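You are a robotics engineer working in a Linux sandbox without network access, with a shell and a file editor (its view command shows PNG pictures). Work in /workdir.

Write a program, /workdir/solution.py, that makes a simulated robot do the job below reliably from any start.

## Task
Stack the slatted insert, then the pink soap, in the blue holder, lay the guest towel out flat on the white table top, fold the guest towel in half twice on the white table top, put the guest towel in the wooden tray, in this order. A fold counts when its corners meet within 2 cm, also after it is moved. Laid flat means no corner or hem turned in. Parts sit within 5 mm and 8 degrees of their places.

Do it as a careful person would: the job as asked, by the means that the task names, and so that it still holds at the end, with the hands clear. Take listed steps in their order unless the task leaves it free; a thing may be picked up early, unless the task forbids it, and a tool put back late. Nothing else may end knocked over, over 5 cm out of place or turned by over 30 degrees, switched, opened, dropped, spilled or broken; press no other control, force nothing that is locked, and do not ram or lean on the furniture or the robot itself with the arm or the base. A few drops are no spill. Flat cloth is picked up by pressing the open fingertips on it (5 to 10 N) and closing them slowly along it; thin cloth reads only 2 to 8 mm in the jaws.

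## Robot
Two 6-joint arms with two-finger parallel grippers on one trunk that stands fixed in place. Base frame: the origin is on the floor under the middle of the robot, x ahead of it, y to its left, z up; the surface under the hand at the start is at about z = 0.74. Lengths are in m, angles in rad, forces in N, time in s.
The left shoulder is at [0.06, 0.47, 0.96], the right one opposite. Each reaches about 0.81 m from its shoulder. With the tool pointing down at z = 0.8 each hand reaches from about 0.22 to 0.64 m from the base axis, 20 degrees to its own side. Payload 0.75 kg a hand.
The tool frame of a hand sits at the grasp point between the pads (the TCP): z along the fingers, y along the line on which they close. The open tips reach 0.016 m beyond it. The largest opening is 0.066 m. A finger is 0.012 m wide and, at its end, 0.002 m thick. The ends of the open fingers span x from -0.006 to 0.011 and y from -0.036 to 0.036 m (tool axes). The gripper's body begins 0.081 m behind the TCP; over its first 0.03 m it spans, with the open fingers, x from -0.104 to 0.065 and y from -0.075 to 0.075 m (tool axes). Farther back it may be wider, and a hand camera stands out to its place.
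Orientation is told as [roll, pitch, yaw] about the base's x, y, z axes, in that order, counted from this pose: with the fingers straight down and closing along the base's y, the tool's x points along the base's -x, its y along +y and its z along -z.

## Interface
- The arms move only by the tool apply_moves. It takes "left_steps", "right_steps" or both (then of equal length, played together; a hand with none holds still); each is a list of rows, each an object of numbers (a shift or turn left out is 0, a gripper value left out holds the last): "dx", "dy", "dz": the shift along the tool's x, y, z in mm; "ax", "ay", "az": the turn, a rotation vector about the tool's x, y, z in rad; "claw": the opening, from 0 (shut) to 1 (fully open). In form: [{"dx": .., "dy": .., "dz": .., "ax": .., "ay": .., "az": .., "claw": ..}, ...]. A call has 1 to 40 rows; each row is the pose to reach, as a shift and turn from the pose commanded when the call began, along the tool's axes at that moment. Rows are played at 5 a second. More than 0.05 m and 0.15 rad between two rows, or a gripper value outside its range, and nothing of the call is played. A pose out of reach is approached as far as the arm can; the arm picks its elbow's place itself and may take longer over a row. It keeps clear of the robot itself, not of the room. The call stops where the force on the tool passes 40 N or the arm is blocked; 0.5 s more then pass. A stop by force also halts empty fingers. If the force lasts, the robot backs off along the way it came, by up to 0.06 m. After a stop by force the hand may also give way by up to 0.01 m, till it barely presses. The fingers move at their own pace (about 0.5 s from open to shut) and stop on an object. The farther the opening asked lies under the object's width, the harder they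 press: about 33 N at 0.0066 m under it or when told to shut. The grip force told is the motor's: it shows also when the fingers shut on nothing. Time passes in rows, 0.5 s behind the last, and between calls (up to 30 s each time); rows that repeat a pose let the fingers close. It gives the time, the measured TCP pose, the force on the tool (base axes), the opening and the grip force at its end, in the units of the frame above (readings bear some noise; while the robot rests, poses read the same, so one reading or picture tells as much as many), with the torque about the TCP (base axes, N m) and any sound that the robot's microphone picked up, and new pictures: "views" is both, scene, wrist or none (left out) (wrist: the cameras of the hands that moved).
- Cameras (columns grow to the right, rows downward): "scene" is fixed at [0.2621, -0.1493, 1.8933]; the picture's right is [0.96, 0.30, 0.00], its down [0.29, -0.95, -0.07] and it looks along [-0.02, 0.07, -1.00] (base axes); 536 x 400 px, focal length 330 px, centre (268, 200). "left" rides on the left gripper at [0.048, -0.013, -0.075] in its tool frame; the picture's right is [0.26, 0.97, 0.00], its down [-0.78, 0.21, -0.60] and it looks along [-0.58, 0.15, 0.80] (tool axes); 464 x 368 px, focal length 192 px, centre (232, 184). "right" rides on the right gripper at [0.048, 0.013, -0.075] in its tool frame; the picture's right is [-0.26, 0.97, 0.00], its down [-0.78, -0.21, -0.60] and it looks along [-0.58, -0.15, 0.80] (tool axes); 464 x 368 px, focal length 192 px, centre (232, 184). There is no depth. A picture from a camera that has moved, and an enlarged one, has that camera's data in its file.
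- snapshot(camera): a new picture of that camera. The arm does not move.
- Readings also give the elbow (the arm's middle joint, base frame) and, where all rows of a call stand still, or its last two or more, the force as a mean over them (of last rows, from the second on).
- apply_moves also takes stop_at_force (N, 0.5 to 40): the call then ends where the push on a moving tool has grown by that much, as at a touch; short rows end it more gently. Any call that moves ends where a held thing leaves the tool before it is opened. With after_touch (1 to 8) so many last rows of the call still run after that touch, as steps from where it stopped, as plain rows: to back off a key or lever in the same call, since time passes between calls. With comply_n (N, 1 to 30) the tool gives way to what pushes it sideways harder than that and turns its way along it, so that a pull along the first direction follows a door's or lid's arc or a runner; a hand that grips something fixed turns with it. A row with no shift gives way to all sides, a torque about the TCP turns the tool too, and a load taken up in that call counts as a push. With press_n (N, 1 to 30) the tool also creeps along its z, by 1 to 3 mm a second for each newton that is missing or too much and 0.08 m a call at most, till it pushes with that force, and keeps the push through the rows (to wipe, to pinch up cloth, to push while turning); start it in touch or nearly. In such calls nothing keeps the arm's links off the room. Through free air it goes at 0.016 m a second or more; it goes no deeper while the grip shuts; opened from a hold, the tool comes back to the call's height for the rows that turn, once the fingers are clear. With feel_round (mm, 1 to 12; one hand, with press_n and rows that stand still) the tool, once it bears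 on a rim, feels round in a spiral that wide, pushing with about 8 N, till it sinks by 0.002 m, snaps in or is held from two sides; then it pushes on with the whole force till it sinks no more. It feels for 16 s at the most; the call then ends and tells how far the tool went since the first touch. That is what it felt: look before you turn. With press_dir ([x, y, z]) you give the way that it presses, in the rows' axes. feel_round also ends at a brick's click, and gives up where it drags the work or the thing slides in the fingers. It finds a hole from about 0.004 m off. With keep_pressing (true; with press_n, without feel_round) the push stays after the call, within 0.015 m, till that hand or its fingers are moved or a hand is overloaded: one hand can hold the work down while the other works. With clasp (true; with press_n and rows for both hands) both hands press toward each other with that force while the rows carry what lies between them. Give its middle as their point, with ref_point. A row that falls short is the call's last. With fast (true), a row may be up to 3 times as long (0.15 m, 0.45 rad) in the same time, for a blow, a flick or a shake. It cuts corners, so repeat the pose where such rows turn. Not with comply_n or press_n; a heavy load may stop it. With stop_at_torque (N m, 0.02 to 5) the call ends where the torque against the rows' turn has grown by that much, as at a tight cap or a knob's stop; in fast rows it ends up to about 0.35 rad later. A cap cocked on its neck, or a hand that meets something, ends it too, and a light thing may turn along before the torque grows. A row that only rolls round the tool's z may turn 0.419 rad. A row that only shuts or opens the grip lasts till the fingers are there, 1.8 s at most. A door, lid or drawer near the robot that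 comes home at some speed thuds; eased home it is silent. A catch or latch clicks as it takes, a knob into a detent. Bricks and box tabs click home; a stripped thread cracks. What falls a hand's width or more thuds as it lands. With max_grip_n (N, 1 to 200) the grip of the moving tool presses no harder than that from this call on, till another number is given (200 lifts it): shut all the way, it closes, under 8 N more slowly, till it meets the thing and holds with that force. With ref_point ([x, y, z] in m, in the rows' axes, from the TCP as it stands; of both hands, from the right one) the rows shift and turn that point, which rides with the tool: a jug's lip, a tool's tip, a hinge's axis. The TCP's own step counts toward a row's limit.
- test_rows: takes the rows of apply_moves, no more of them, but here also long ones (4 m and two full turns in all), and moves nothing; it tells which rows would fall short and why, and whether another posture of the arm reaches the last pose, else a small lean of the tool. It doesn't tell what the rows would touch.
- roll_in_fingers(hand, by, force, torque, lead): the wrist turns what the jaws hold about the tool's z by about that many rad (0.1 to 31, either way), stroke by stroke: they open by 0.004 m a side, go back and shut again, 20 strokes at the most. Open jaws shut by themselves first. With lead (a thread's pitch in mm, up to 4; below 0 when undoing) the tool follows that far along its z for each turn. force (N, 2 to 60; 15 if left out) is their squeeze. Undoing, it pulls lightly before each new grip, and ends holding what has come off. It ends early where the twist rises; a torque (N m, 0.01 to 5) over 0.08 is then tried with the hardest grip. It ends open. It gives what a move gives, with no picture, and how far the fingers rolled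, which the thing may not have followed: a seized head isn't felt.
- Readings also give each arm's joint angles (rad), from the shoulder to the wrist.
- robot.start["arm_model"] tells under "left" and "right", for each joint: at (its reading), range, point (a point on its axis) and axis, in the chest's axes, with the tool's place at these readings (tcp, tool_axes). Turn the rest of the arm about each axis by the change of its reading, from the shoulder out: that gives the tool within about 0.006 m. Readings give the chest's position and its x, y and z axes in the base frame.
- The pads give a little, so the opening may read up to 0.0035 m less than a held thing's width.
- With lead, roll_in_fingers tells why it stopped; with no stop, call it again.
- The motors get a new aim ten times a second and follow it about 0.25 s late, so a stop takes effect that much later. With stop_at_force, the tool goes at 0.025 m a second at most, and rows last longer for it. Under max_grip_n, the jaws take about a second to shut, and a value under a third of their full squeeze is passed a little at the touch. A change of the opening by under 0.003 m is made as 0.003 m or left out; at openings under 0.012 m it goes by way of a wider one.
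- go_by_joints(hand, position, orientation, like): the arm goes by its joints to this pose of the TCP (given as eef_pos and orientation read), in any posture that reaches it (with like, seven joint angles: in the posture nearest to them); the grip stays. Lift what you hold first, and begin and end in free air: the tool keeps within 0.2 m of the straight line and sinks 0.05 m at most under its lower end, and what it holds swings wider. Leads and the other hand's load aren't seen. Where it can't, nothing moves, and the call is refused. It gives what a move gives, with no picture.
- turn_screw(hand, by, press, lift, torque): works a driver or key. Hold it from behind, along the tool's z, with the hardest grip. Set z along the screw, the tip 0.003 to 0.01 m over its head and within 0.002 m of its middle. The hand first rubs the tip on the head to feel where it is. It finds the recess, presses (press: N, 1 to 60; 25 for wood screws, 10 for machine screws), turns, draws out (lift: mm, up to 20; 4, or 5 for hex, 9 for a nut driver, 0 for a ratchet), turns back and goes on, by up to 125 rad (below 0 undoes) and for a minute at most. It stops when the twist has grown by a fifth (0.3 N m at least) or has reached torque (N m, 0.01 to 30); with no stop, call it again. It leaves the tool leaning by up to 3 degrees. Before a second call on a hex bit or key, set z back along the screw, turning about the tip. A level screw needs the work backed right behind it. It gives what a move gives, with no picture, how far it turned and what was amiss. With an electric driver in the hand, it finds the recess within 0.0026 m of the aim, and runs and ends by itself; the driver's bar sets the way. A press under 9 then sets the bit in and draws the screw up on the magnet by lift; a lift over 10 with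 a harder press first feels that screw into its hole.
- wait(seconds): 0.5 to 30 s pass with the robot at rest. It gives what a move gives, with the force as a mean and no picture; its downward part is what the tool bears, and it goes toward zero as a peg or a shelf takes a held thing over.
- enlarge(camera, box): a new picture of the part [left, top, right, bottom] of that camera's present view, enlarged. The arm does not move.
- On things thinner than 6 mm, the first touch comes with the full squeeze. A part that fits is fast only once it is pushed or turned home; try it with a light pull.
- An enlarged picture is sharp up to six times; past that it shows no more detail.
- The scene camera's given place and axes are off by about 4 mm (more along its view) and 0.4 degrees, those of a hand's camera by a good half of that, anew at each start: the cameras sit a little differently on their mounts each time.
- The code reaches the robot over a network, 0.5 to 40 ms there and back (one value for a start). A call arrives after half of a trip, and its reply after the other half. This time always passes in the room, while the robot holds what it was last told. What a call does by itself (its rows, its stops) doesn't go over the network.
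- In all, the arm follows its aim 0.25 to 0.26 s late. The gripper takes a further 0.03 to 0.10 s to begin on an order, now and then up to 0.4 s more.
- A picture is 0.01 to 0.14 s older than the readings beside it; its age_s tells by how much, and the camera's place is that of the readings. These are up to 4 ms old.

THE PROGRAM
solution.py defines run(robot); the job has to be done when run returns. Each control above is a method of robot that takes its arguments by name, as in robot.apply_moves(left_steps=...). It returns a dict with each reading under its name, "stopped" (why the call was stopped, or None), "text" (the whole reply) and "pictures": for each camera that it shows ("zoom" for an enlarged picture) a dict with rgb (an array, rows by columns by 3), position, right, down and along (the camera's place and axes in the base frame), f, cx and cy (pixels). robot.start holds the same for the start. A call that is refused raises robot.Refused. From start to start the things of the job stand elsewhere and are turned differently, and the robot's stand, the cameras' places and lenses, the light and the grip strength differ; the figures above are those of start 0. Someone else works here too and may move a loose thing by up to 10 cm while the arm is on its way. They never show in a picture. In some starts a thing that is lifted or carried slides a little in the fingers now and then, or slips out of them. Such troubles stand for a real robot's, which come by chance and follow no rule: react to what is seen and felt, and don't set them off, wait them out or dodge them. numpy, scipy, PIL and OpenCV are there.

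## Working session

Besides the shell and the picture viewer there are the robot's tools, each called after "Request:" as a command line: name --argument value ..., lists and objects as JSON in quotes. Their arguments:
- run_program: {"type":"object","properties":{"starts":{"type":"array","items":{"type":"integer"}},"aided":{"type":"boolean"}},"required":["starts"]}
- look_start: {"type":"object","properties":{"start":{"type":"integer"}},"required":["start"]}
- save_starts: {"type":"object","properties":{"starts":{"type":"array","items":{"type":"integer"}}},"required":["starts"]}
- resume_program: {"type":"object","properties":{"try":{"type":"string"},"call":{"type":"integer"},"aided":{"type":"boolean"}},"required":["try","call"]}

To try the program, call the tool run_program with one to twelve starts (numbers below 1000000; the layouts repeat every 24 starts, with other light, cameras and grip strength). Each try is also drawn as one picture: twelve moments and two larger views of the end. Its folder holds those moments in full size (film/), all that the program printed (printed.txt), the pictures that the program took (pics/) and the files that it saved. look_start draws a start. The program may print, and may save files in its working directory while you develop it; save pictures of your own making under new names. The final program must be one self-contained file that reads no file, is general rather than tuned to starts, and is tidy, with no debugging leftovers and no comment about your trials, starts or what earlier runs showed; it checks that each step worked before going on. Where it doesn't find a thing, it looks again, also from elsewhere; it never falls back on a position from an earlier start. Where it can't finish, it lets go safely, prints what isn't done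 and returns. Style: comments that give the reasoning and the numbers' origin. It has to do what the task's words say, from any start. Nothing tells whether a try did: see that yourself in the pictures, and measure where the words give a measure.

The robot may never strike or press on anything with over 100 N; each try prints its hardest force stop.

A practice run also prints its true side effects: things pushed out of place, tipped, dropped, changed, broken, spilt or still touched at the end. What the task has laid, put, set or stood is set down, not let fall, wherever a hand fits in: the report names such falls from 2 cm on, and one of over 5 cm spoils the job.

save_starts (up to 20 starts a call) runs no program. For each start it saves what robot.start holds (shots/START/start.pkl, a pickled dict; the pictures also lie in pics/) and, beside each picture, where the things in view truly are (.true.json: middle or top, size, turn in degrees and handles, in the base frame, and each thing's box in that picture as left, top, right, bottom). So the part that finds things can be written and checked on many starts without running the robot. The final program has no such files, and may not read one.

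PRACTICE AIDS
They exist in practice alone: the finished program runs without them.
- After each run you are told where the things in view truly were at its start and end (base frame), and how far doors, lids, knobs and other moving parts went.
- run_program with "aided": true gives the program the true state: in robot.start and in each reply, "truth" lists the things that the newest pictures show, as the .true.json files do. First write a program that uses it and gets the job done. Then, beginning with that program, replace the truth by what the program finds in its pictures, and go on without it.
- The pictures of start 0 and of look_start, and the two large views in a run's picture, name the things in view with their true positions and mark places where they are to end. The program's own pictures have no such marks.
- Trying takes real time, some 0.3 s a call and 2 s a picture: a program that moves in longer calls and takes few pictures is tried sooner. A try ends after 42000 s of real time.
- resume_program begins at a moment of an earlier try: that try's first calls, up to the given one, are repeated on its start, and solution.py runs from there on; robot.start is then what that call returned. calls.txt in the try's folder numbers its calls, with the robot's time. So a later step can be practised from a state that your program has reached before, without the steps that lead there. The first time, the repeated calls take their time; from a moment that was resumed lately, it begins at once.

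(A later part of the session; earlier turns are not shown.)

```bash
cd /workdir; cat dev/parts/1_head.py dev/parts/2_motion.py
```

```text
"""Stack insert and soap in the holder, spread the towel, fold it twice and put it in the tray.

The scene camera's picture is the map; before every touch a hand camera ties the hand to it.
Each stage is a loop of look, act, look again, so a miss, a slip or a moved thing is met by
going on from what is then seen.

A pose is [x, y, z, yaw, lean x, lean y]: the point between the fingertips, the heading of the
gripper's front (the side opposite its camera) and the way in which the fingers lean.
A spot is [x, y, yaw]: the middle of a thing and the heading of its long side.
"""
from collections import namedtuple
from contextlib import suppress
from copy import copy
from itertools import combinations, dropwhile, product

import cv2
import numpy as np
from scipy.ndimage import map_coordinates
from scipy.optimize import least_squares
from scipy.spatial import cKDTree
from scipy.spatial.transform import Rotation as Rot

TABLE_Z = 0.74


class Setback(Exception):
    """A step did not work; the hands let go and the stage looks again."""


# ------------------------------------------------------------------ plane geometry

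def unit(v):
    v = np.asarray(v, float)
    return v / max(np.linalg.norm(v), 1e-9)


def heading(v):
    return float(np.arctan2(v[1], v[0]))


def along(angle):
    return np.array([np.cos(angle), np.sin(angle)])


def across(angle):
    return along(angle + np.pi / 2)


def wrap(angle, period=2 * np.pi):
    return (angle + period / 2) % period - period / 2


def dist(a, b):
    return float(np.hypot(a[0] - b[0], a[1] - b[1]))


def cross(a, b):
    return a[..., 0] * b[..., 1] - a[..., 1] * b[..., 0]


def off_segment(points, a, b):
    """Distances of points from the segment a-b; the arguments broadcast."""
    share = np.sum((points - a) * (b - a), -1) / np.maximum(np.sum((b - a) ** 2, -1), 1e-12)
    return np.linalg.norm(points - a - np.clip(share, 0, 1)[..., None] * (b - a), axis=-1)


def area(outline):
    return cv2.contourArea(outline.astype(np.float32))


def hull(points):
    return points[cv2.convexHull(points.astype(np.float32), returnPoints=False)[:, 0]]


def resampled(outline, spacing):
    ring = np.vstack([outline, outline[:1]])
    run = np.r_[0, np.cumsum(np.linalg.norm(np.diff(ring, axis=0), axis=1))]
    stops = np.arange(0, run[-1], spacing)
    return np.c_[np.interp(stops, run, ring[:, 0]), np.interp(stops, run, ring[:, 1])]


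def fit_line(points):
    """A point on the line and its direction; points over 1.5 mm off count less."""
    vx, vy, x, y = cv2.fitLine((points * 1000).astype(np.float32), cv2.DIST_HUBER, 1.5, 0.01, 0.001).ravel()
    return np.array([x, y], float) / 1000, np.array([vx, vy], float)


def meet(a, b):
    return a[0] + a[1] * cross(b[0] - a[0], b[1]) / (cross(a[1], b[1]) or 1e-9)


def bounding_box(outline):
    """Spot, length and width of the smallest rectangle round an outline."""
    (x, y), (w, h), degrees = cv2.minAreaRect((outline * 1000).astype(np.float32))
    angle = wrap(np.radians(degrees) + (np.pi / 2 if h > w else 0), np.pi)
    return np.array([x / 1000, y / 1000, angle]), max(w, h) / 1000, min(w, h) / 1000


def quadrangle(outline):
    """Where lines through an outline's four sides meet: near left, near right, far right, far left."""
    spot, length, width = bounding_box(outline)
    d, lines = outline - spot[:2], []
    for k in range(4):
        out = along(spot[2] + k * np.pi / 2)
        span, depth = (width, length) if k % 2 == 0 else (length, width)
        side = outline[(d @ out > depth / 4) & (abs(cross(out, d)) < span / 2 - 0.02)]
        lines.append(fit_line(side) if len(side) > 5 else (spot[:2] + out * depth / 2, across(heading(out))))
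    corners = np.array([meet(lines[k - 1], lines[k]) for k in range(4)])
    right, left = (pair[np.argsort(pair[:, 0])] for pair in np.split(corners[np.argsort(corners[:, 1])], 2))
    return np.array([left[0], right[0], right[1], left[1]])
# ------------------------------------------------------------------ the arms

HANDS = LEFT, RIGHT = 'left', 'right'
SIDE, OTHER = {LEFT: 1.0, RIGHT: -1.0}, {LEFT: RIGHT, RIGHT: LEFT}
SHOULDER = {h: np.array([0.06, 0.47 * SIDE[h], 0.96]) for h in HANDS}
UPPER_ARM, FOREARM, WRIST_TO_TCP, ELBOW_BEND = 0.3059, 0.300, 0.1997, 0.1963  # from the arm model's joint points
STRETCH, SHOULDER_STOP = 0.587, 1.21  # the farthest that the wrist gets from the shoulder; that joint's range
TIP, OPEN = 0.016, 0.066  # how far the fingertips reach beyond the TCP; the full opening
DOWN = np.diag([-1.0, 1.0, -1.0])  # the tool's axes at orientation zero
GRIP = 15.0  # N: holds cloth and parts, and neither kinks the one nor dents the other

# Per joint, as measured from commands against readings: the lag by friction (rad) and the stiffness (N m/rad).
FRICTION = np.array([0.005, 0.011, 0.011, 0.002, 0.006, 0.008])
STIFFNESS = np.array([43.0, 265.0, 227.0, 10.4, 37.0, 10.4])
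# An arm's bias is how far its six joints stand from their readings, and how far the map is shifted
# against it. The first row is its spread at the start, the second its change from place to place.
BIAS_SPREAD = np.array([0.020, 0.015, 0.015, 0.070, 0.020, 0.100, 0.008, 0.008, 0.005])
BIAS_DRIFT = np.array([0.002, 0.002, 0.002, 0.008, 0.005, 0.008, 0.002, 0.002, 0.001])


def pose(xy, z, yaw, lean=(0.0, 0.0)):
    return np.array([xy[0], xy[1], z, yaw, lean[0], lean[1]], float)


def shifted(p, dx=0.0, dy=0.0, dz=0.0):
    return p + [dx, dy, dz, 0, 0, 0]


def at_height(p, z):
    return shifted(p, dz=z - p[2])


def azimuth(hand, xy):
    return heading(np.asarray(xy)[:2] - SHOULDER[hand][:2])


def easy_yaw(hand, xy, yaw, period=2 * np.pi):
    """Of the yaws that come to the same, the one that twists the wrist least."""
    return azimuth(hand, xy) + wrap(yaw - azimuth(hand, xy), period)


def frame(p):
    """A pose as TCP and tool axes."""
    axes = (Rot.from_rotvec([p[5], -p[4], 0]) * Rot.from_euler('z', p[3])).as_matrix() @ DOWN
    return p[:3] - TIP * axes[:, 2], axes


def step_between(a, b):
    """Shift and turn from one frame to another, in the first one's axes."""
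    return (b[0] - a[0]) @ a[1], Rot.from_matrix(a[1].T @ b[1]).as_rotvec()


def inverse(hand, tcp, axes):
    w = tcp - WRIST_TO_TCP * axes[:, 2] - SHOULDER[hand]
    elbow = np.arccos(np.clip((w @ w - UPPER_ARM ** 2 - FOREARM ** 2) / (2 * UPPER_ARM * FOREARM), -1, 1))
    upper = np.arctan2(np.hypot(w[0], w[1]), w[2]) - heading([UPPER_ARM, 0] + FOREARM * along(elbow))
    m = Rot.from_euler('ZY', [heading(w), upper + elbow]).as_matrix().T @ axes
    return np.array([heading(w), upper - ELBOW_BEND, elbow + ELBOW_BEND,
                     heading(m[:, 2]), np.arccos(np.clip(m[2, 2], -1, 1)), np.arctan2(m[2, 1], -m[2, 0])])


def forward(hand, q):
    upper = Rot.from_euler('ZY', [q[0], q[1] + ELBOW_BEND]).as_matrix()
    fore = Rot.from_euler('ZY', [q[0], q[1] + q[2]]).as_matrix()
    axes = fore @ Rot.from_euler('ZYZ', q[3:]).as_matrix()
    return SHOULDER[hand] + UPPER_ARM * upper[:, 2] + FOREARM * fore[:, 2] + WRIST_TO_TCP * axes[:, 2], axes


def sag(q):
    """What shoulder and elbow need on top of their angles to carry the arm, fitted to readings at rest."""
    upper, fore = np.sin(q[1] + ELBOW_BEND), np.sin(q[1] + q[2])
    return np.array([0, -0.012 * upper - 0.010 * fore, -0.011 * fore, 0, 0, 0])


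def yielding(hand, q, force):
    """What the joints need on top of their angles to press down with that force."""
    if not force:
        return np.zeros(6)
    levers = (np.array([forward(hand, q + d)[0][2] for d in np.eye(6) * 1e-4]) - forward(hand, q)[0][2]) / 1e-4
    return -force * levers / STIFFNESS


def stretch(hand, p):
    tcp, axes = frame(p)
    return np.linalg.norm(tcp - WRIST_TO_TCP * axes[:, 2] - SHOULDER[hand])


def reachable(hand, p, spare=0.0):
    return stretch(hand, p) <= STRETCH - spare and inverse(hand, *frame(p))[1] <= SHOULDER_STOP


def within_reach(hand, p):
    """The pose, leaning away from the shoulder by as much more as the arm needs to get there."""
    out = np.r_[0, 0, 0, 0, along(azimuth(hand, p))]
    low, high = 0.0, 0.0 if stretch(hand, p) <= STRETCH else 1.3
    while high - low > 1e-3:
        middle = (low + high) / 2
        low, high = (low, middle) if stretch(hand, p + out * middle) <= STRETCH else (middle, high)
    return p + out * high


class Arms:
    """Moves the hands through poses of the map, allowing for soft joints and for false readings."""

    def __init__(self, robot):
        self.robot, self.reply = robot, robot.wait(seconds=0.5)
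        self.bias = {h: np.zeros(9) for h in HANDS}
        self.doubt = {h: np.diag(BIAS_SPREAD ** 2) for h in HANDS}
        self.aim, self.command, self.lag = {}, {}, {}
        self.holding = set()
        for h in HANDS:
            self.anchor(h)

    def reading(self, hand):
        axes = Rot.from_euler('xyz', self.reply[hand + '_orientation']).as_matrix() @ DOWN
        return np.array(self.reply[hand + '_eef_pos'], float), axes

    def true_frame(self, hand, bias):
        tcp, axes = forward(hand, inverse(hand, *self.reading(hand)) + bias[:6])
        return tcp + bias[6:], axes

    def where(self, hand):
        tcp, axes = self.true_frame(hand, self.bias[hand])
        tip, lean = tcp + TIP * axes[:, 2], unit(axes[:2, 2]) * np.arccos(np.clip(-axes[2, 2], -1, 1))
        upright = Rot.from_rotvec([-lean[1], lean[0], 0]).as_matrix() @ axes @ DOWN
        return pose(tip, tip[2], easy_yaw(hand, tip, heading(upright[:, 0])), lean)

    def gap(self, hand):
        return self.reply[hand + '_finger_gap']

    def joints(self, hand, p):
        """What the joints read when the hand is at that pose."""
        bias = self.bias[hand]
        return inverse(hand, *frame(within_reach(hand, shifted(p, *-bias[6:])))) - bias[:6]

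    def anchor(self, hand):
        """Rows count from the commanded pose, which no reading tells; this reckons it from the hand's place."""
        q = inverse(hand, *self.reading(hand))
        self.command[hand], self.aim[hand], self.lag[hand] = forward(hand, q + sag(q)), self.where(hand), np.zeros(6)

    def row(self, hand, goal, gap):
        shift, turn = step_between(self.command[hand], goal)
        row = dict(zip(('dx', 'dy', 'dz', 'ax', 'ay', 'az'), np.r_[shift * 1000, turn].tolist()))
        return row if gap is None else {**row, 'claw': gap / OPEN}

    def play(self, frames, gap=None):
        """Commands a list of frames for each hand, halving steps that are too long for a row. Any stop is a setback."""
        frames, k = {h: [self.command[h]] + f for h, f in frames.items()}, 1
        while k < max(map(len, frames.values())):
            steps = {h: step_between(f[k - 1], f[k]) for h, f in frames.items()}
            if all(np.linalg.norm(shift) < 0.048 and np.linalg.norm(turn) < 0.14 for shift, turn in steps.values()):
                k += 1
                continue
            for h, f in frames.items():
                f.insert(k, ((f[k - 1][0] + f[k][0]) / 2, f[k - 1][1] @ Rot.from_rotvec(steps[h][1] / 2).as_matrix()))
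        for i in range(1, k, 40):
            rows = {h + '_steps': [self.row(h, goal, gap) for goal in f[i:i + 40]] for h, f in frames.items()}
            self.reply = self.robot.apply_moves(max_grip_n=GRIP, **rows)
            stop = self.reply['stopped']
            for h, f in frames.items():
                self.command[h] = f[i:i + 40][-1]
                if stop or any(key.startswith(h + ' hand out of reach') for key in self.reply):
                    log('  !!', h, stop, [v for k, v in self.reply.items() if 'out of reach' in k], self.aim[h], self.where(h))  #D
                    self.anchor(h)
            if stop:
                raise Setback(f'the move stopped: {stop}')

    def move(self, paths, step=0.03, gap=None, force=0.0):
        """Takes each hand through its poses in step with the other, by so much a row, pressing down with that force."""
        paths = {h: np.vstack([self.aim[h], p]) for h, p in paths.items()}
        legs = np.diff(list(paths.values()), axis=1)
        turns = abs(legs[..., 3]) + np.linalg.norm(legs[..., 4:], axis=2)
        counts = np.maximum(np.linalg.norm(legs[..., :3], axis=2) / step, turns / 0.1).max(0).astype(int) + 1
        frames = {h: [] for h in paths}
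        for h, path in paths.items():
            last = self.joints(h, path[0])
            for p in np.vstack([np.linspace(a, b, n + 1)[1:] for a, b, n in zip(path, path[1:], counts)]):
                q = self.joints(h, p)
                self.lag[h] = np.clip(self.lag[h] + (q - last) * 4, -FRICTION, FRICTION)  # lead each joint on its way
                frames[h].append(forward(h, q + sag(q) + self.lag[h] + yielding(h, q, force)))
                last = q
            self.aim[h] = path[-1]
        self.play(frames, gap)

    def settle(self, hand):
        """Nudges the joints that friction has left short, till the hand is within 1.5 mm."""
        for _ in range(3):
            if np.linalg.norm((self.where(hand) - self.aim[hand])[:3]) <= 0.0015:
                break
            want, command = self.joints(hand, self.aim[hand]), inverse(hand, *self.command[hand])
            error = want - inverse(hand, *self.reading(hand))
            breakaway = want + sag(want) + np.sign(error) * FRICTION * 0.8
            goal = np.where((breakaway - command - error) * error > 0, breakaway, command + error)
            self.play({hand: [forward(hand, np.where(abs(error) > 0.0015, goal, command))]})

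    def creep(self, hand, goal, gap):
        """Goes to a pose by 6 mm at a time, each step making up for the height that friction has cost so far."""
        trim = 0.0
        for p in np.linspace(self.aim[hand], goal, int(dist(self.aim[hand], goal) / 0.006) + 2)[1:]:
            self.move({hand: shifted(p, dz=trim)}, gap=gap)
            trim += p[2] - self.where(hand)[2]
        log('  creep', mm(trim), mm(self.where(hand) - goal))  #D

    def bear(self, hands, force):
        """Sinks till the hands rest on something, then presses with that force. Friction alone can halt
        a hand in mid-air, so the push grows from 2 N till a halt comes with a force to show for it."""
        push = 2.0
        for _ in range(25):
            before = {h: self.where(h)[2] for h in hands}
            self.aim.update({h: at_height(self.aim[h], before[h]) for h in hands})
            self.move({h: shifted(self.aim[h], dz=-0.001) for h in hands}, force=push)
            if all(before[h] - self.where(h)[2] < 0.0005 for h in hands):
                if push > 4 or all(self.reply[h + '_contact_force'][2] > 2.2 for h in hands):
                    break
                push += 1.5
        log('  bear', push, mm([self.where(h)[2] for h in hands]), [self.reply[h + '_contact_force'][2] for h in hands])  #D
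        for _ in range(1 + int(force / 10)):  # cloth gives under a hard press, which takes the press away again
            for h in hands:
                self.aim[h], self.lag[h] = at_height(self.aim[h], self.where(h)[2]), np.zeros(6)
            self.move({h: self.aim[h] for h in hands}, force=force)

    def jaws(self, hands, gap):
        self.reply = self.robot.apply_moves(max_grip_n=GRIP, **{h + '_steps': [{'claw': gap / OPEN}] for h in hands})
        self.holding = self.holding - set(hands) if gap else self.holding | set(hands)

    def park(self, hands=HANDS, place=(0.06, 0.25)):
        """Lifts the hands clear and takes them over the robot's own platform, where they hide nothing.
        The last call names the pose outright: that sets the reckoned command right, and unflips a wrist."""
        goals = {h: pose([place[0], place[1] * SIDE[h]], 0.97, -1.2 * SIDE[h]) for h in hands}
        paths = {h: [at_height(self.aim[h], max(self.aim[h][2], 0.87)), at_height((self.aim[h] + p) / 2, p[2]), p]
                 for h, p in goals.items() if dist(self.aim[h], p) > 0.001}
        if paths:
            self.move(paths)
        for h in paths:
            tcp, axes = self.command[h]
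            posture = np.insert(self.joints(h, goals[h]) * [-SIDE[h], 1, 1, -SIDE[h], 1, -SIDE[h]], 2, 0)
            before = self.where(h)  #D
            self.reply = self.robot.go_by_joints(hand=h, position=tcp.tolist(), like=posture.tolist(),
                                                 orientation=Rot.from_matrix(axes @ DOWN).as_euler('xyz').tolist())
            if np.linalg.norm((self.where(h) - before)[:3]) > .004: log('  reanchor', h, mm(self.where(h) - before))  #D

    def let_go(self):
        """Sets down whatever is held, where it is, and parks."""
        for h in HANDS:
            self.aim[h] = self.where(h)
        for h in sorted(self.holding):
            with suppress(Setback, self.robot.Refused):
                if self.gap(h) > 0.001:
                    self.move({h: at_height(self.aim[h], min(self.aim[h][2], 0.78))}, step=0.015)
                if self.gap(h) > 0.03:
                    self.bear([h], 0.0)
            self.jaws([h], min(self.gap(h) + 0.03, OPEN))
        with suppress(Setback, self.robot.Refused):
            self.park()
```

```bash
cd /workdir; cat dev/parts/5_towel.py
```

```text
# ------------------------------------------------------------------ the towel

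Tip = namedtuple('Tip', 'xy inward angle')
HALF_SPAN = 0.185  # of the hands on a long side: taut enough to hang flat, and too slack to draw a ridge in the hem
CORNER_DEPTH = 0.015  # a pinch nearer to the corner loses it, a deeper one leaves a kink


def tips(cloth):
    """The corners of an outline that are sharper than 115 degrees, judged over 25 mm to either side."""
    outline = cloth.outline
    back, ahead = np.roll(outline, 12, 0) - outline, np.roll(outline, -12, 0) - outline
    angles = np.arctan2(cross(ahead, back), np.sum(ahead * back, 1)) % (2 * np.pi)
    sharpest = np.min([np.roll(angles, k) for k in range(-12, 13)], 0)
    return [Tip(outline[k], heading(ahead[k]) + angles[k] / 2, angles[k])
            for k in np.flatnonzero((angles == sharpest) & (angles < 2.0))]


def hem_contrast(cloth, a, b):
    """How clearly an edge shows along the middle of the way from a to about b, where it shows least."""
    share, normal = np.linspace(0.3, 0.7, 30)[:, None], across(heading(b - a))
    bows, skews = (g.reshape(-1, 1, 1) for g in np.meshgrid(np.linspace(-0.012, 0.012, 9), np.linspace(-0.03, 0.03, 21)))
    lines = a + share * (b - a) + (4 * share * (1 - share) * bows + share * skews) * normal
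    light = [cloth.view.sample(cloth.view.light, lines + normal * side, cloth.z) for side in (-0.003, 0, 0.003)]
    return np.nan_to_num(np.ptp(np.reshape(light, (3, -1, 6, 5)).mean(3), axis=0)).min(1).max()


def lies_flat(cloth):
    """Whether the outline is the whole rectangle: full in area, with no side short and no corner missing."""
    corners = quadrangle(cloth.outline)
    sides = np.linalg.norm(np.roll(corners, -1, 0) - corners, axis=1)
    missing = cKDTree(cloth.outline).query(corners)[0]
    log('  sides', mm(sides), mm(missing))  #D
    return (area(cloth.outline) > 0.96 * TOWEL_LENGTH * TOWEL_WIDTH and missing.max() < 0.010 and
            np.all(sides > np.tile([TOWEL_LENGTH - 0.018, TOWEL_WIDTH - 0.008], 2)))


def lies_folded(cloth, folds):
    """Whether the outline has the size of so many clean folds. Corners that miss each other add
    half of the miss to the size across the crease, and all of it to the size along the crease."""
    spot, length, width = bounding_box(cloth.outline)
    u, v = ((cloth.outline - spot[:2]) @ np.array([along(spot[2]), across(spot[2])]).T).T
    ends = [np.ptp(v[abs(u - side * (length / 2 - 0.025)) < 0.006]) for side in (-1, 1)]
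    if folds == 1 and not all(0.126 < end < 0.145 for end in ends):
        return False
    least, most = {1: ((0.385, 0.125), (0.416, 0.155)), 2: ((0.180, 0.125), (0.215, 0.165))}[folds]
    return least[0] < length < most[0] and least[1] < width < most[1] and area(cloth.outline) > 0.85 * length * width


def prongs(view, corner):
    """Seen from the side, each layer of a folded corner ends in an upright edge, 4 mm tall like the cloth.
    Gives the direction across the line of sight, and the reach in that direction and the height of each such edge."""
    out, pitch = across(heading(corner - view.origin[:2])), 0.00025
    steps = np.arange(-0.04, 0.04, pitch)
    reach, height = np.meshgrid(steps, TABLE_Z + 0.015 + steps)
    mask = view.sample(view.mask('towel'), corner + reach[..., None] * out, height[..., None]) > 0.5
    profile = np.where(mask, reach, -1).max(1)
    upright = (abs(np.roll(profile, 2) - np.roll(profile, -2)) < 3.5 * pitch) & (profile > max(profile.max() - 0.026, -0.04))
    rows = np.flatnonzero(upright)
    edges = [run for run in np.split(rows, np.flatnonzero(np.diff(rows) > 1) + 1) if len(run) * pitch > 0.001]
    layers = [part for run in edges for part in np.array_split(run, int(len(run) * pitch / 0.004 + 0.8))]
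    return out, [(profile[part].mean(), steps[part].mean()) for part in layers]


def triangulated(sights, count):
    """Where so many corners lie against each other, from the prongs of those three sights that agree best; None if none do."""
    best = 0.0015, None
    for three in combinations([sight for sight in sights if len(sight[1]) < 7], 3):
        outs = np.array([out for out, _ in three])
        for choice in product(*(combinations(seen, count) for _, seen in three)):
            reach, height = np.moveaxis(choice - np.mean(choice, 1, keepdims=True), 2, 0)
            places = np.linalg.pinv(outs) @ reach
            misfit = abs(outs @ places - reach).max() * 2 + np.ptp(height, axis=0).max() / 4
            if misfit < best[0]:
                best = misfit, places.T
    log('  prongs', [len(s[1]) for s in sights], count, best[0] * 1000, best[1] is not None and mm(best[1][1:] - best[1][0]))  #D
    return best[1]


def nipping_pose(xy, z, way, gap):
    """Pointing along a way as flatly as the gripper's body allows, one finger over the other, with the lower tip at that place."""
    half, lean = gap / 2 + 0.002, 0.9
    return pose(xy + along(way) * half * np.cos(lean), z + half * np.sin(lean), way - np.pi / 2, along(way) * lean)


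class Towel:
    """Spreads, folds and stows the towel. It is worked with its long sides along y, where both hands reach it."""

    def __init__(self, arms, eyes):
        self.arms, self.eyes = arms, eyes
        self.tray = eyes.find(['tray'], ['tray'])['tray']
        self.middle = max(shell('tray', self.tray, 0)[:, 1].max() + TOWEL_LENGTH / 2 + 0.03, 0.0)
        self.near = max(0.255, eyes.near_edge + 0.012)  # nearer than that, the grippers would meet the robot's platform
        self.stack = None  # where the holder stands
        self.last_held = None
        self.folds = self.attempts = 0
        self.facing = 0.0  # about where the open end of the twice folded towel points
        log('zone', self.middle, self.near, eyes.left_edge)  #D

    def needs(self, holder, slack=0.0):
        """Whether a holder at that spot would be in the way of the fingers round the flat towel, or of the towel drawn to the left."""
        x, y, _ = shell('holder', holder, 0).min(0) + slack
        return x < (self.near + 0.33 if y < self.middle + 0.26 else 0.52)

    def sight_tray(self):
        """Ties the right hand to the map by the tray, from two sides, as cloth is too vague for a first tie."""
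        self.tray = self.eyes.find(['tray'], ['tray'])['tray']
        near_end = self.tray[:2] - along(wrap(self.tray[2], np.pi)) * 0.09
        for yaw in (0.0, 1.6):
            self.eyes.hover(RIGHT, pose(near_end, 0, yaw), 'tray', self.tray, height=0.13)
        return True

    def leaning_forward(self, hand, p):
        """The pose, leaning as far as the reach asks in the one way that keeps the fingertips level; or None."""
        leaned = (p + np.r_[0, 0, 0, 0, along(p[3]) * lean] for lean in np.arange(0, 0.7, 0.05))
        return next((q for q in leaned if reachable(hand, shifted(q, *-self.arms.bias[hand][6:]))), None)

    def pinching_pose(self, hand, tip):
        """Front towards the cloth, closing across the corner; where the reach asks for it, the hand
        turns away from its shoulder by up to 0.8 rad. None if that is not enough."""
        xy = tip.xy + along(tip.inward) * CORNER_DEPTH
        out = azimuth(hand, xy)
        if xy[0] < 0.24 or dist(xy, self.stack) < 0.09:
            return None
        yaws = out + np.linspace(np.clip(wrap(tip.inward - out), -2.7, 2.7), 0, 20)
        poses = (self.leaning_forward(hand, pose(xy, TABLE_Z, yaw)) for yaw in yaws if abs(wrap(yaw - tip.inward)) < 0.8)
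        return next((p for p in poses if p is not None and not self.on_rim(p)), None)

    def on_rim(self, p):
        """Whether an open fingertip would come down within 12 mm of the tray's rim."""
        fingers = p[:2] - self.tray[:2] + np.outer([-0.03, 0, 0.03], across(p[3]))
        outside = abs(fingers @ np.array([along(self.tray[2]), across(self.tray[2])]).T) - np.array(SHAPES['tray'][:2]) / 2
        return outside.max(1).max() > -0.018 and outside.max(1).min() < 0.012

    def approach(self, cloth, poses, gap):
        """Ties the hands to the cloth from above: a camera that leans far sees the edge too glancingly."""
        arms = self.arms
        over = {h: pose(p[:2] - p[4:] * 0.03, p[2] + 0.06, p[3], p[4:] / 3) for h, p in poses.items()}
        arms.move({h: [at_height(p, max(min(arms.aim[h][2], 0.90), 0.83)), p] for h, p in over.items()}, gap=gap)
        for h, p in poses.items():
            self.eyes.tie_to_cloth(h, cloth, p)

    def pinch(self, cloth, poses, layers=1):
        """Presses the open fingertips down, closes them, and makes sure that they hold cloth. A second
        layer comes along only with the full opening and a press that keeps it from sliding under the first."""
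        arms, (gap, force, least) = self.arms, (0.059, 6.0, 0.0015) if layers == 1 else (OPEN, 12.0, 0.007)
        self.approach(cloth, poses, gap)
        arms.move({h: shifted(p, dz=0.03) for h, p in poses.items()}, step=0.015)
        arms.move({h: shifted(p, dz=0.007 + 0.011 * np.linalg.norm(p[4:])) for h, p in poses.items()}, step=0.005)
        arms.bear(poses, force)
        log('  pinch', *[(h[0], mm(p), mm(arms.where(h) - p)[:3], arms.reply[h + '_contact_force'][2]) for h, p in poses.items()])  #D
        arms.jaws(poses, 0.0)
        arms.move({h: shifted(arms.aim[h], dz=0.02) for h in poses}, step=0.01)
        log('  gaps', mm([arms.gap(h) * 10 for h in poses]))  #D
        if any(arms.gap(h) < least for h in poses):
            raise Setback('the pinch did not take the cloth')

    def abreast(self, path, toe, half=HALF_SPAN):
        """Takes both hands side by side through some (x, z), their fronts turned inward by toe."""
        self.arms.move({h: [pose([x, self.middle + half * SIDE[h]], z, -toe * SIDE[h]) for x, z in path] for h in HANDS})

    def release(self, hands=HANDS):
        arms, hands = self.arms, sorted(self.arms.holding & set(hands))
        self.last_held = np.mean([arms.aim[h][:2] for h in hands], 0)
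        arms.move({h: at_height(arms.aim[h], min(arms.aim[h][2], 0.775)) for h in hands}, step=0.01)
        arms.jaws(hands, 0.04)
        arms.move({h: shifted(arms.aim[h], dz=0.04) for h in hands}, step=0.01)

    def join_in(self, hand, choose):
        """While one hand holds on, the other pinches the tip that choose finds in a new picture. False if there is none."""
        for _ in range(3):
            self.arms.park([hand])
            cloth = self.eyes.cloth(TABLE_Z + LAYER)
            check_cloth(cloth)  #D
            tip = cloth and choose(cloth)
            p = tip and self.pinching_pose(hand, tip)
            if p is None:
                break
            with suppress(Setback):
                self.pinch(cloth, {hand: p})
                return True
            self.arms.jaws([hand], OPEN)
        return False

    def take_diagonal(self, cloth):
        """Hangs the towel from a tip and draws it along the table. What trails last is a true corner, and if it lies
        a diagonal away (0.48, less the pinch and some slack), so is the held tip: then the right hand takes it too."""
        arms, middle = self.arms, cloth.outline.mean(0)
        away_from = middle if self.last_held is None else self.last_held
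        found = sorted(tips(cloth), key=lambda tip: -dist(tip.xy, away_from))
        choices = ((h, self.pinching_pose(h, tip)) for h in HANDS for tip in found + [Tip(middle, azimuth(h, middle), 0)])
        hand, p = next(((h, p) for h, p in choices if p is not None), (None, None))
        if hand is None:
            raise Setback('the towel is out of reach')
        self.last_held = p[:2]
        self.pinch(cloth, {hand: p})
        if hand == RIGHT:  # it can only bring the towel over to the left hand
            arms.move({RIGHT: [pose(p, 1.25, 1.2), pose([0.34, 0.0], 1.25, 1.2), pose([0.36, 0.16], 0.79, 1.2)]})
            return False
        path = [(0.34, 0.10, 1.25), (0.32, -0.11, 1.25), (0.32, -0.11, 1.22), (0.35, 0.12, 1.06), (0.39, 0.44, 0.80)]
        arms.move({LEFT: [pose((p[:2] + middle) / 2, 1.05, (p[3] - np.pi / 2) / 2)] + [pose(q, q[2], -np.pi / 2) for q in path]})

        def tail(drawn):
            tip = min(tips(drawn), key=lambda t: t.xy[1], default=None)
            log('  span', tip and (mm(dist(tip.xy, arms.aim[LEFT])), mm(tip.xy), mm(tip.angle)))  #D
            return tip if tip and dist(tip.xy, arms.aim[LEFT]) > 0.44 else None

        return self.join_in(RIGHT, tail)

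    def top_peak(self, cloth, hands):
        """Of the two corners that show when the diagonal is laid out, the one on the upper flap, and the hand nearer to it.
        Its long hem shows all the way to the other hand; lifting the lower flap instead would drape the upper one over it."""
        best = 0.065, None, None  # the weave alone gives up to 0.055
        for hand in hands:
            partner = self.arms.aim[OTHER[hand]][:2]
            for tip in tips(cloth):
                if abs(dist(tip.xy, partner) - TOWEL_LENGTH + 0.02) < 0.025 and abs(tip.xy[0] - partner[0]) > 0.13:
                    contrast = hem_contrast(cloth, tip.xy, partner)
                    log('  peak', hand, mm(tip.xy), mm(dist(tip.xy, partner)), mm(tip.angle), contrast, self.pinching_pose(hand, tip) is not None)  #D
                    if contrast > best[0] and tip.angle < 1.9:
                        best = contrast, hand, tip
        return best[1:]

    def take_long_side(self):
        """Goes from a hold on the diagonal to one on a long side. The lays start with a nearly level stretch
        that brushes the hanging corners back; laying the other way brings the other flap to the top."""
        inward = [(0.45, 1.08), (0.56, 1.06), (0.56, 0.97), (0.51, 0.915), (0.39, 0.895), (0.265, 0.775)]
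        outward = [(0.33, 1.08), (0.26, 1.06), (0.26, 0.97), (0.30, 0.915), (0.39, 0.90), (0.52, 0.775)]
        for path in (inward, outward) * 2:
            self.abreast([(x + self.near - 0.255, z) for x, z in path], np.pi / 2, half=0.222)
            cloth = self.eyes.cloth(TABLE_Z + LAYER)
            check_cloth(cloth)  #D
            hand, tip = self.top_peak(cloth, HANDS) if cloth else (None, None)
            if tip and self.pinching_pose(hand, tip) is not None:
                self.release([hand])
                return self.join_in(hand, lambda laid: self.top_peak(laid, [hand])[1])
        return False

    def lay_out(self, inward):
        """Hangs the towel from the long side that the hands hold, and draws it onto the table behind them."""
        path = [(0.18, 0.95), (0.29, 1.04), (0.29, 1.04), (0.29, 0.99), (0.16, 0.94), (0.02, 0.77), (0.01, 0.752)]
        if inward:
            self.abreast([(self.near + x, z) for x, z in path], np.pi / 4)
        else:
            self.abreast([(self.near + 0.28 - x, z) for x, z in path], 3 * np.pi / 4)

    def side_to_lay_from(self, cloth):
        """For a towel that is nearly open: pinching poses for a long side with two clean corners, and whether it is the near
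        one. What was just held is the likelier to be curled, so the other is preferred, unless its hem is tucked under."""
        choices, middle = [], cloth.outline.mean(0)
        full_width = bounding_box(cloth.outline)[2] > TOWEL_WIDTH - 0.008
        for a, b in combinations(sorted(tips(cloth), key=lambda tip: -tip.xy[1]), 2):
            centre = (a.xy + b.xy) / 2
            if abs(dist(a.xy, b.xy) - TOWEL_LENGTH + 0.008) < 0.018 and dist(centre, middle) > 0.08 and a.xy[1] - b.xy[1] > 0.25:
                poses = {LEFT: self.pinching_pose(LEFT, a), RIGHT: self.pinching_pose(RIGHT, b)}
                log('  pair', mm(a.xy), mm(b.xy), mm(dist(a.xy, b.xy)), a.angle, b.angle, [p is not None for p in poses.values()])  #D
                if all(p is not None for p in poses.values()):
                    fresh = self.last_held is None or dist(centre, self.last_held) > 0.1
                    choices.append((fresh == full_width, poses, centre[0] < middle[0]))
        return max(choices, key=lambda choice: choice[0], default=(0, None, None))[1:]

    def spread(self, cloth):
        poses, near = self.side_to_lay_from(cloth) if area(cloth.outline) > 0.72 * TOWEL_LENGTH * TOWEL_WIDTH else (None, None)
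        if poses:
            self.pinch(cloth, poses)
            self.lay_out(inward=near)
        elif self.take_diagonal(cloth) and self.take_long_side():
            self.lay_out(inward=True)
        self.release()

    def far_corners(self, cloth):
        _, _, right, left = quadrangle(cloth.outline)
        back = heading(right - left) - np.pi / 2
        poses = {h: self.pinching_pose(h, Tip(xy, back + SIDE[h] * np.pi / 4, 0)) for h, xy in zip(HANDS, (left, right))}
        return poses if all(p is not None for p in poses.values()) else None

    def corner_ahead(self, hand):
        """The corner of the lower layer, which a hand's camera sees just beyond the corner that the hand holds."""
        view, aim = self.eyes.view(hand), self.arms.aim[hand]
        edge = np.vstack(view.contours('towel') + [np.zeros((0, 2))])
        seen = view.ground(edge, TABLE_Z + LAYER) - aim[:2]
        seen = seen[(seen[:, 0] > 0.005) & (np.linalg.norm(seen, axis=1) < 0.2)]
        if len(seen) < 20:
            raise Setback('the lower layer does not show')
        return aim[:2] + seen[np.argmax(seen @ [1, SIDE[hand]])]

    def fold_lengthwise(self, cloth, poses):
        """Lifts the far side, lays the lower half down as it hangs, and doubles back over it. A side that is
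        simply turned over rolls its hem and springs out by 4 cm; this way the hem stays flat."""
        arms, toe = self.arms, 1.9
        self.pinch(cloth, poses)
        path = [(0.225, 0.82), (0.17, 1.03), (0.30, 1.03), (0.30, 1.03), (0.29, 1.0), (0.26, 0.985), (0.15, 0.98), (0.10, 0.93), (0.08, 0.90)]
        self.abreast([(self.near + x, z) for x, z in path], toe)
        for stages in ([(-0.118, 0.89), (-0.108, 0.85), (-0.07, 0.82), (-0.05, 0.80)], [(-0.025, 0.775), (-0.005, 0.756)]):
            lower = {h: self.corner_ahead(h) for h in HANDS}
            log('  lower', mm(list(lower.values())), mm(corners())); _S['z'] = corners()[..., -1]  #D
            middle = (lower[LEFT][1] + lower[RIGHT][1]) / 2
            arms.move({h: [pose([lower[h][0] + x, middle + HALF_SPAN * SIDE[h]], z, -toe * SIDE[h]) for x, z in stages]
                       for h in HANDS}, step=0.015)
        self.release()

    def fold_across(self, cloth):
        """Pinches both layers at the middle of the strip's left end, draws the strip to where the left hand
        reaches its other end too, and turns it over like a page, the hand pitching along with the cloth."""
        arms = self.arms
        near_left, near_right, far_right, far_left = quadrangle(cloth.outline)
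        left, right = (near_left + far_left) / 2, (near_right + far_right) / 2
        way = heading(right - left)

        def on_strip(end, ahead, z, pitch):  # 6 mm to the free side, which is the flatter one
            return pose(end + along(way) * ahead + across(way) * 0.006, z, way, along(way) * pitch)

        self.pinch(cloth, {LEFT: on_strip(left, 0.025, TABLE_Z + 0.006, 0.8)}, layers=2)
        way, right = -np.pi / 2, np.array([0.39, 0.11])
        arms.move({LEFT: [on_strip(left, -0.03, 0.78, 0.7), on_strip(right, -0.34, 0.86, 0.4)]})
        drawn = self.eyes.cloth(cloth.z)
        check_cloth(drawn)  #D
        if drawn is None:
            raise Setback('the strip does not show')
        near_left, near_right, far_right, far_left = quadrangle(drawn.outline[drawn.outline[:, 1] < drawn.outline[:, 1].min() + 0.12])
        right, way = (near_right + far_right) / 2, heading(far_right - near_right) - np.pi / 2
        log('  end', mm(right), way, arms.gap(LEFT))  #D
        # Let go 37 mm short, the pleat between the fingers springs open and the end lands on the other.
        arms.move({LEFT: [on_strip(right, *stage) for stage in
                          ((-0.30, 0.88, 0.3), (-0.20, 0.89, -0.2), (-0.12, 0.86, -0.5), (-0.037, 0.79, -0.65))]})
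        log('  low', mm(arms.where(LEFT) - arms.aim[LEFT]))  #D
        arms.jaws([LEFT], OPEN)
        arms.move({LEFT: on_strip(right, 0.0, 0.84, -0.45)}, step=0.01)
        arms.move({LEFT: on_strip(right, -0.03, 0.92, 0.0)})

    def shove(self, hand, cloth, goal):
        """Slides and turns the folded towel under 3 N from the open fingertips; its layers cling together and keep their places."""
        arms, spot = self.arms, bounding_box(cloth.outline)[0]
        turn = wrap(goal[2] - self.open_end(spot))
        yaw = azimuth(hand, spot) - turn / 2
        self.approach(cloth, {hand: pose(spot, TABLE_Z + 0.02, yaw)}, OPEN)
        arms.move({hand: pose(spot, TABLE_Z + 0.028, yaw)}, step=0.006)
        arms.bear([hand], 3.0)
        arms.move({hand: pose(goal, arms.aim[hand][2], yaw + turn)}, step=0.008, force=3.0)
        self.facing = goal[2]
        arms.move({hand: shifted(arms.aim[hand], dz=0.05)}, step=0.015)

    def open_end(self, spot):
        """The heading from the second crease to the end where the four corners lie."""
        return self.facing + wrap(spot[2] - self.facing, np.pi)

    def corner_spread(self, cloth, in_tray):
        """The greatest distance between the corners, from low pictures taken on an arc round them; None if they do not
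        show. On the table all four must; in the tray the camera looks over the rim, and the lowest ones may be hidden."""
        arms, (spot, length, width) = self.arms, bounding_box(cloth.outline)
        end, sights = self.open_end(spot), []
        corner = spot[:2] + along(end) * length / 2 + across(end) * width / 2
        hand, back, height, arc = ((RIGHT, 0.17, 0.047, [(0.45, 0.45), (0.95, 0.2)]) if in_tray else
                                   (LEFT, 0.22, 0.012, [(1.2, 0.45), (0.55, 0.45)]))
        for k, (bearing, lean) in enumerate(np.linspace(*arc, 4)):
            p = pose(corner - along(end - bearing) * back, TABLE_Z + height, end - bearing, along(end - bearing) * lean)
            if k == 0:
                arms.move({hand: at_height(p, 0.87)}, gap=OPEN)
            arms.move({hand: p}, step=0.015)
            self.eyes.view(hand)
            v = self.eyes.view(hand, corner, 0.045)
            sights.append(prongs(v, corner))
            with open('low.pkl', 'ab') as o: _pk.dump((_S['n'], v.origin, v.axes, v.white, corner, end, corners()), o)  #D
        arms.park([hand])
        for count in (4, 3, 2) if in_tray else (4,):
            found = triangulated(sights, count)
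            if found is not None:
                log('NOTE', 'M%d=%d' % (count, mm(max(dist(a, b) for a, b in combinations(found, 2)))))  #D
                return max(dist(a, b) for a, b in combinations(found, 2))
        log('NOTE', 'M?')  #D
        return None

    def start_over(self, cloth):
        """Gives up folds that do not count. The towel is then taken up by a free corner, away from the creases."""
        spot = bounding_box(cloth.outline)[0]
        free = self.open_end(spot) + 0.6 if self.folds == 2 else 1.0
        self.folds, self.last_held = 0, spot[:2] - along(free) * 0.12
        self.attempts += 1
        log('NOTE', 'REDO')  #D

    def nip(self, cloth, crease, way):
        """Slides the lower finger under the two creases and brings the upper one down on them."""
        arms, gap = self.arms, 0.05
        before = nipping_pose(crease - along(way) * 0.025, TABLE_Z + 0.005, way, gap)
        arms.move({RIGHT: pose(before, 0.92, before[3], before[4:] / 3)})
        self.approach(cloth, {RIGHT: before}, gap)
        arms.move({RIGHT: shifted(before, dz=0.025)}, step=0.015)
        arms.move({RIGHT: before}, step=0.006)
        arms.settle(RIGHT)
        arms.bear([RIGHT], 0.5)
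        table = TABLE_Z + 0.005 + arms.aim[RIGHT][2] - before[2]
        for depth in (0.016, 0.028):
            inside = crease + along(way) * depth
            arms.creep(RIGHT, nipping_pose(inside, table, way, gap), gap)
            for narrower in (0.038, 0.026, 0.016):  # by stages, so that the lower tip stays where it is
                arms.move({RIGHT: nipping_pose(inside, table + 0.002, way, narrower)}, step=0.003, gap=narrower)
            arms.jaws([RIGHT], 0.0)
            log('  nip', arms.gap(RIGHT) * 1000)  #D
            if arms.gap(RIGHT) > 0.0075:  # one crease reads 5 mm, both read 9 to 11
                return
        raise Setback('the jaws did not take all four layers')

    def carry(self, cloth):
        """Draws the towel by its creased long side low over the tray's rim; lifted clear, it would sag and bunch."""
        arms, (spot, _, width) = self.arms, bounding_box(cloth.outline)
        end, ahead = self.open_end(spot), 0.015  # the open end drags more, so the grip is that much nearer to it
        self.nip(cloth, spot[:2] - across(end) * width / 2 + along(end) * ahead, end + np.pi / 2)
        arms.move({RIGHT: at_height(arms.aim[RIGHT], 0.805)}, step=0.015)
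        self.tray = self.eyes.survey('scene', ['tray']).get('tray', self.tray)  # it may have been moved meanwhile
        axis = wrap(self.tray[2], np.pi)

        def over_tray(leftward, z, lean=0.9):
            return pose(self.tray[:2] + along(axis) * ahead + across(axis) * leftward, z, axis, across(axis) * lean)

        arms.move({RIGHT: over_tray(0.17, 0.805)}, step=0.015)
        log('  nip', arms.gap(RIGHT) * 1000)  #D
        if arms.gap(RIGHT) < 0.0055:
            raise Setback('the towel has slipped')
        arms.move({RIGHT: [over_tray(-0.03, 0.80), over_tray(-0.053, 0.775, 0.7)]}, step=0.012)
        arms.jaws([RIGHT], 0.03)
        arms.move({RIGHT: [over_tray(-0.08, 0.80, 0.7), over_tray(-0.10, 0.88, 0.4)]}, step=0.015)

    def step(self):
        """Takes the next step that the towel's look calls for. True once it is seen to lie folded in the tray."""
        cloth = self.eyes.find_cloth(TABLE_Z + LAYER * (1 + self.folds))
        flat = lies_flat(cloth)
        rel(self.folds)  #D
        if self.folds and not lies_folded(cloth, self.folds):
            self.start_over(cloth)
        if self.folds == 2:
            return self.stow(cloth)
        poses = flat and self.far_corners(cloth)
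        if self.folds == 1:
            self.fold_across(cloth)
            self.folds, self.facing = 2, -np.pi / 2
        elif poses:
            self.fold_lengthwise(cloth, poses)
            self.folds = 1
        else:
            self.spread(cloth)
        return False

    def stow(self, cloth):
        self.tray = self.eyes.find(['tray'], ['tray'])['tray']
        spot, axis = bounding_box(cloth.outline)[0], wrap(self.tray[2], np.pi)
        extent = abs((cloth.outline - self.tray[:2]) @ np.array([along(axis), across(axis)]).T).max(0)
        log('  extent', mm(extent), mm(wrap(spot[2] - axis, np.pi)))  #D
        if np.all(extent < np.array(SHAPES['tray'][:2]) / 2 - 0.006):  # inside its 6 mm walls
            if (self.corner_spread(cloth, in_tray=True) or 0.0) < 0.019:  # the task's 2 cm, less the error of measuring
                return True
            self.start_over(cloth)
            return False
        # Both hands reach the start of the carry, and the flat-lying gripper, 15 cm long, fits between towel and tray.
        start = np.r_[0.40, max(0.04, self.tray[1] + (0.34 + (0.40 - self.tray[0]) * np.sin(axis)) / np.cos(axis)), axis / 2]
        beside = (spot - self.tray)[:2] @ across(axis)
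        if abs(beside) < 0.07:
            self.shove(RIGHT, cloth, np.r_[self.tray[:2], axis])
        elif abs(wrap(self.open_end(spot) - start[2])) > 0.4 or spot[1] > start[1] + 0.03 or beside < 0.31:
            self.shove(LEFT if spot[1] > 0 else RIGHT, cloth, start)
        elif (self.corner_spread(cloth, in_tray=False) or 1.0) < min(0.016 + 0.001 * self.attempts, 0.019):
            self.carry(cloth)  # this adds a few millimetres, so the first attempts are held to a closer fit
        else:
            self.start_over(cloth)
        return False
```

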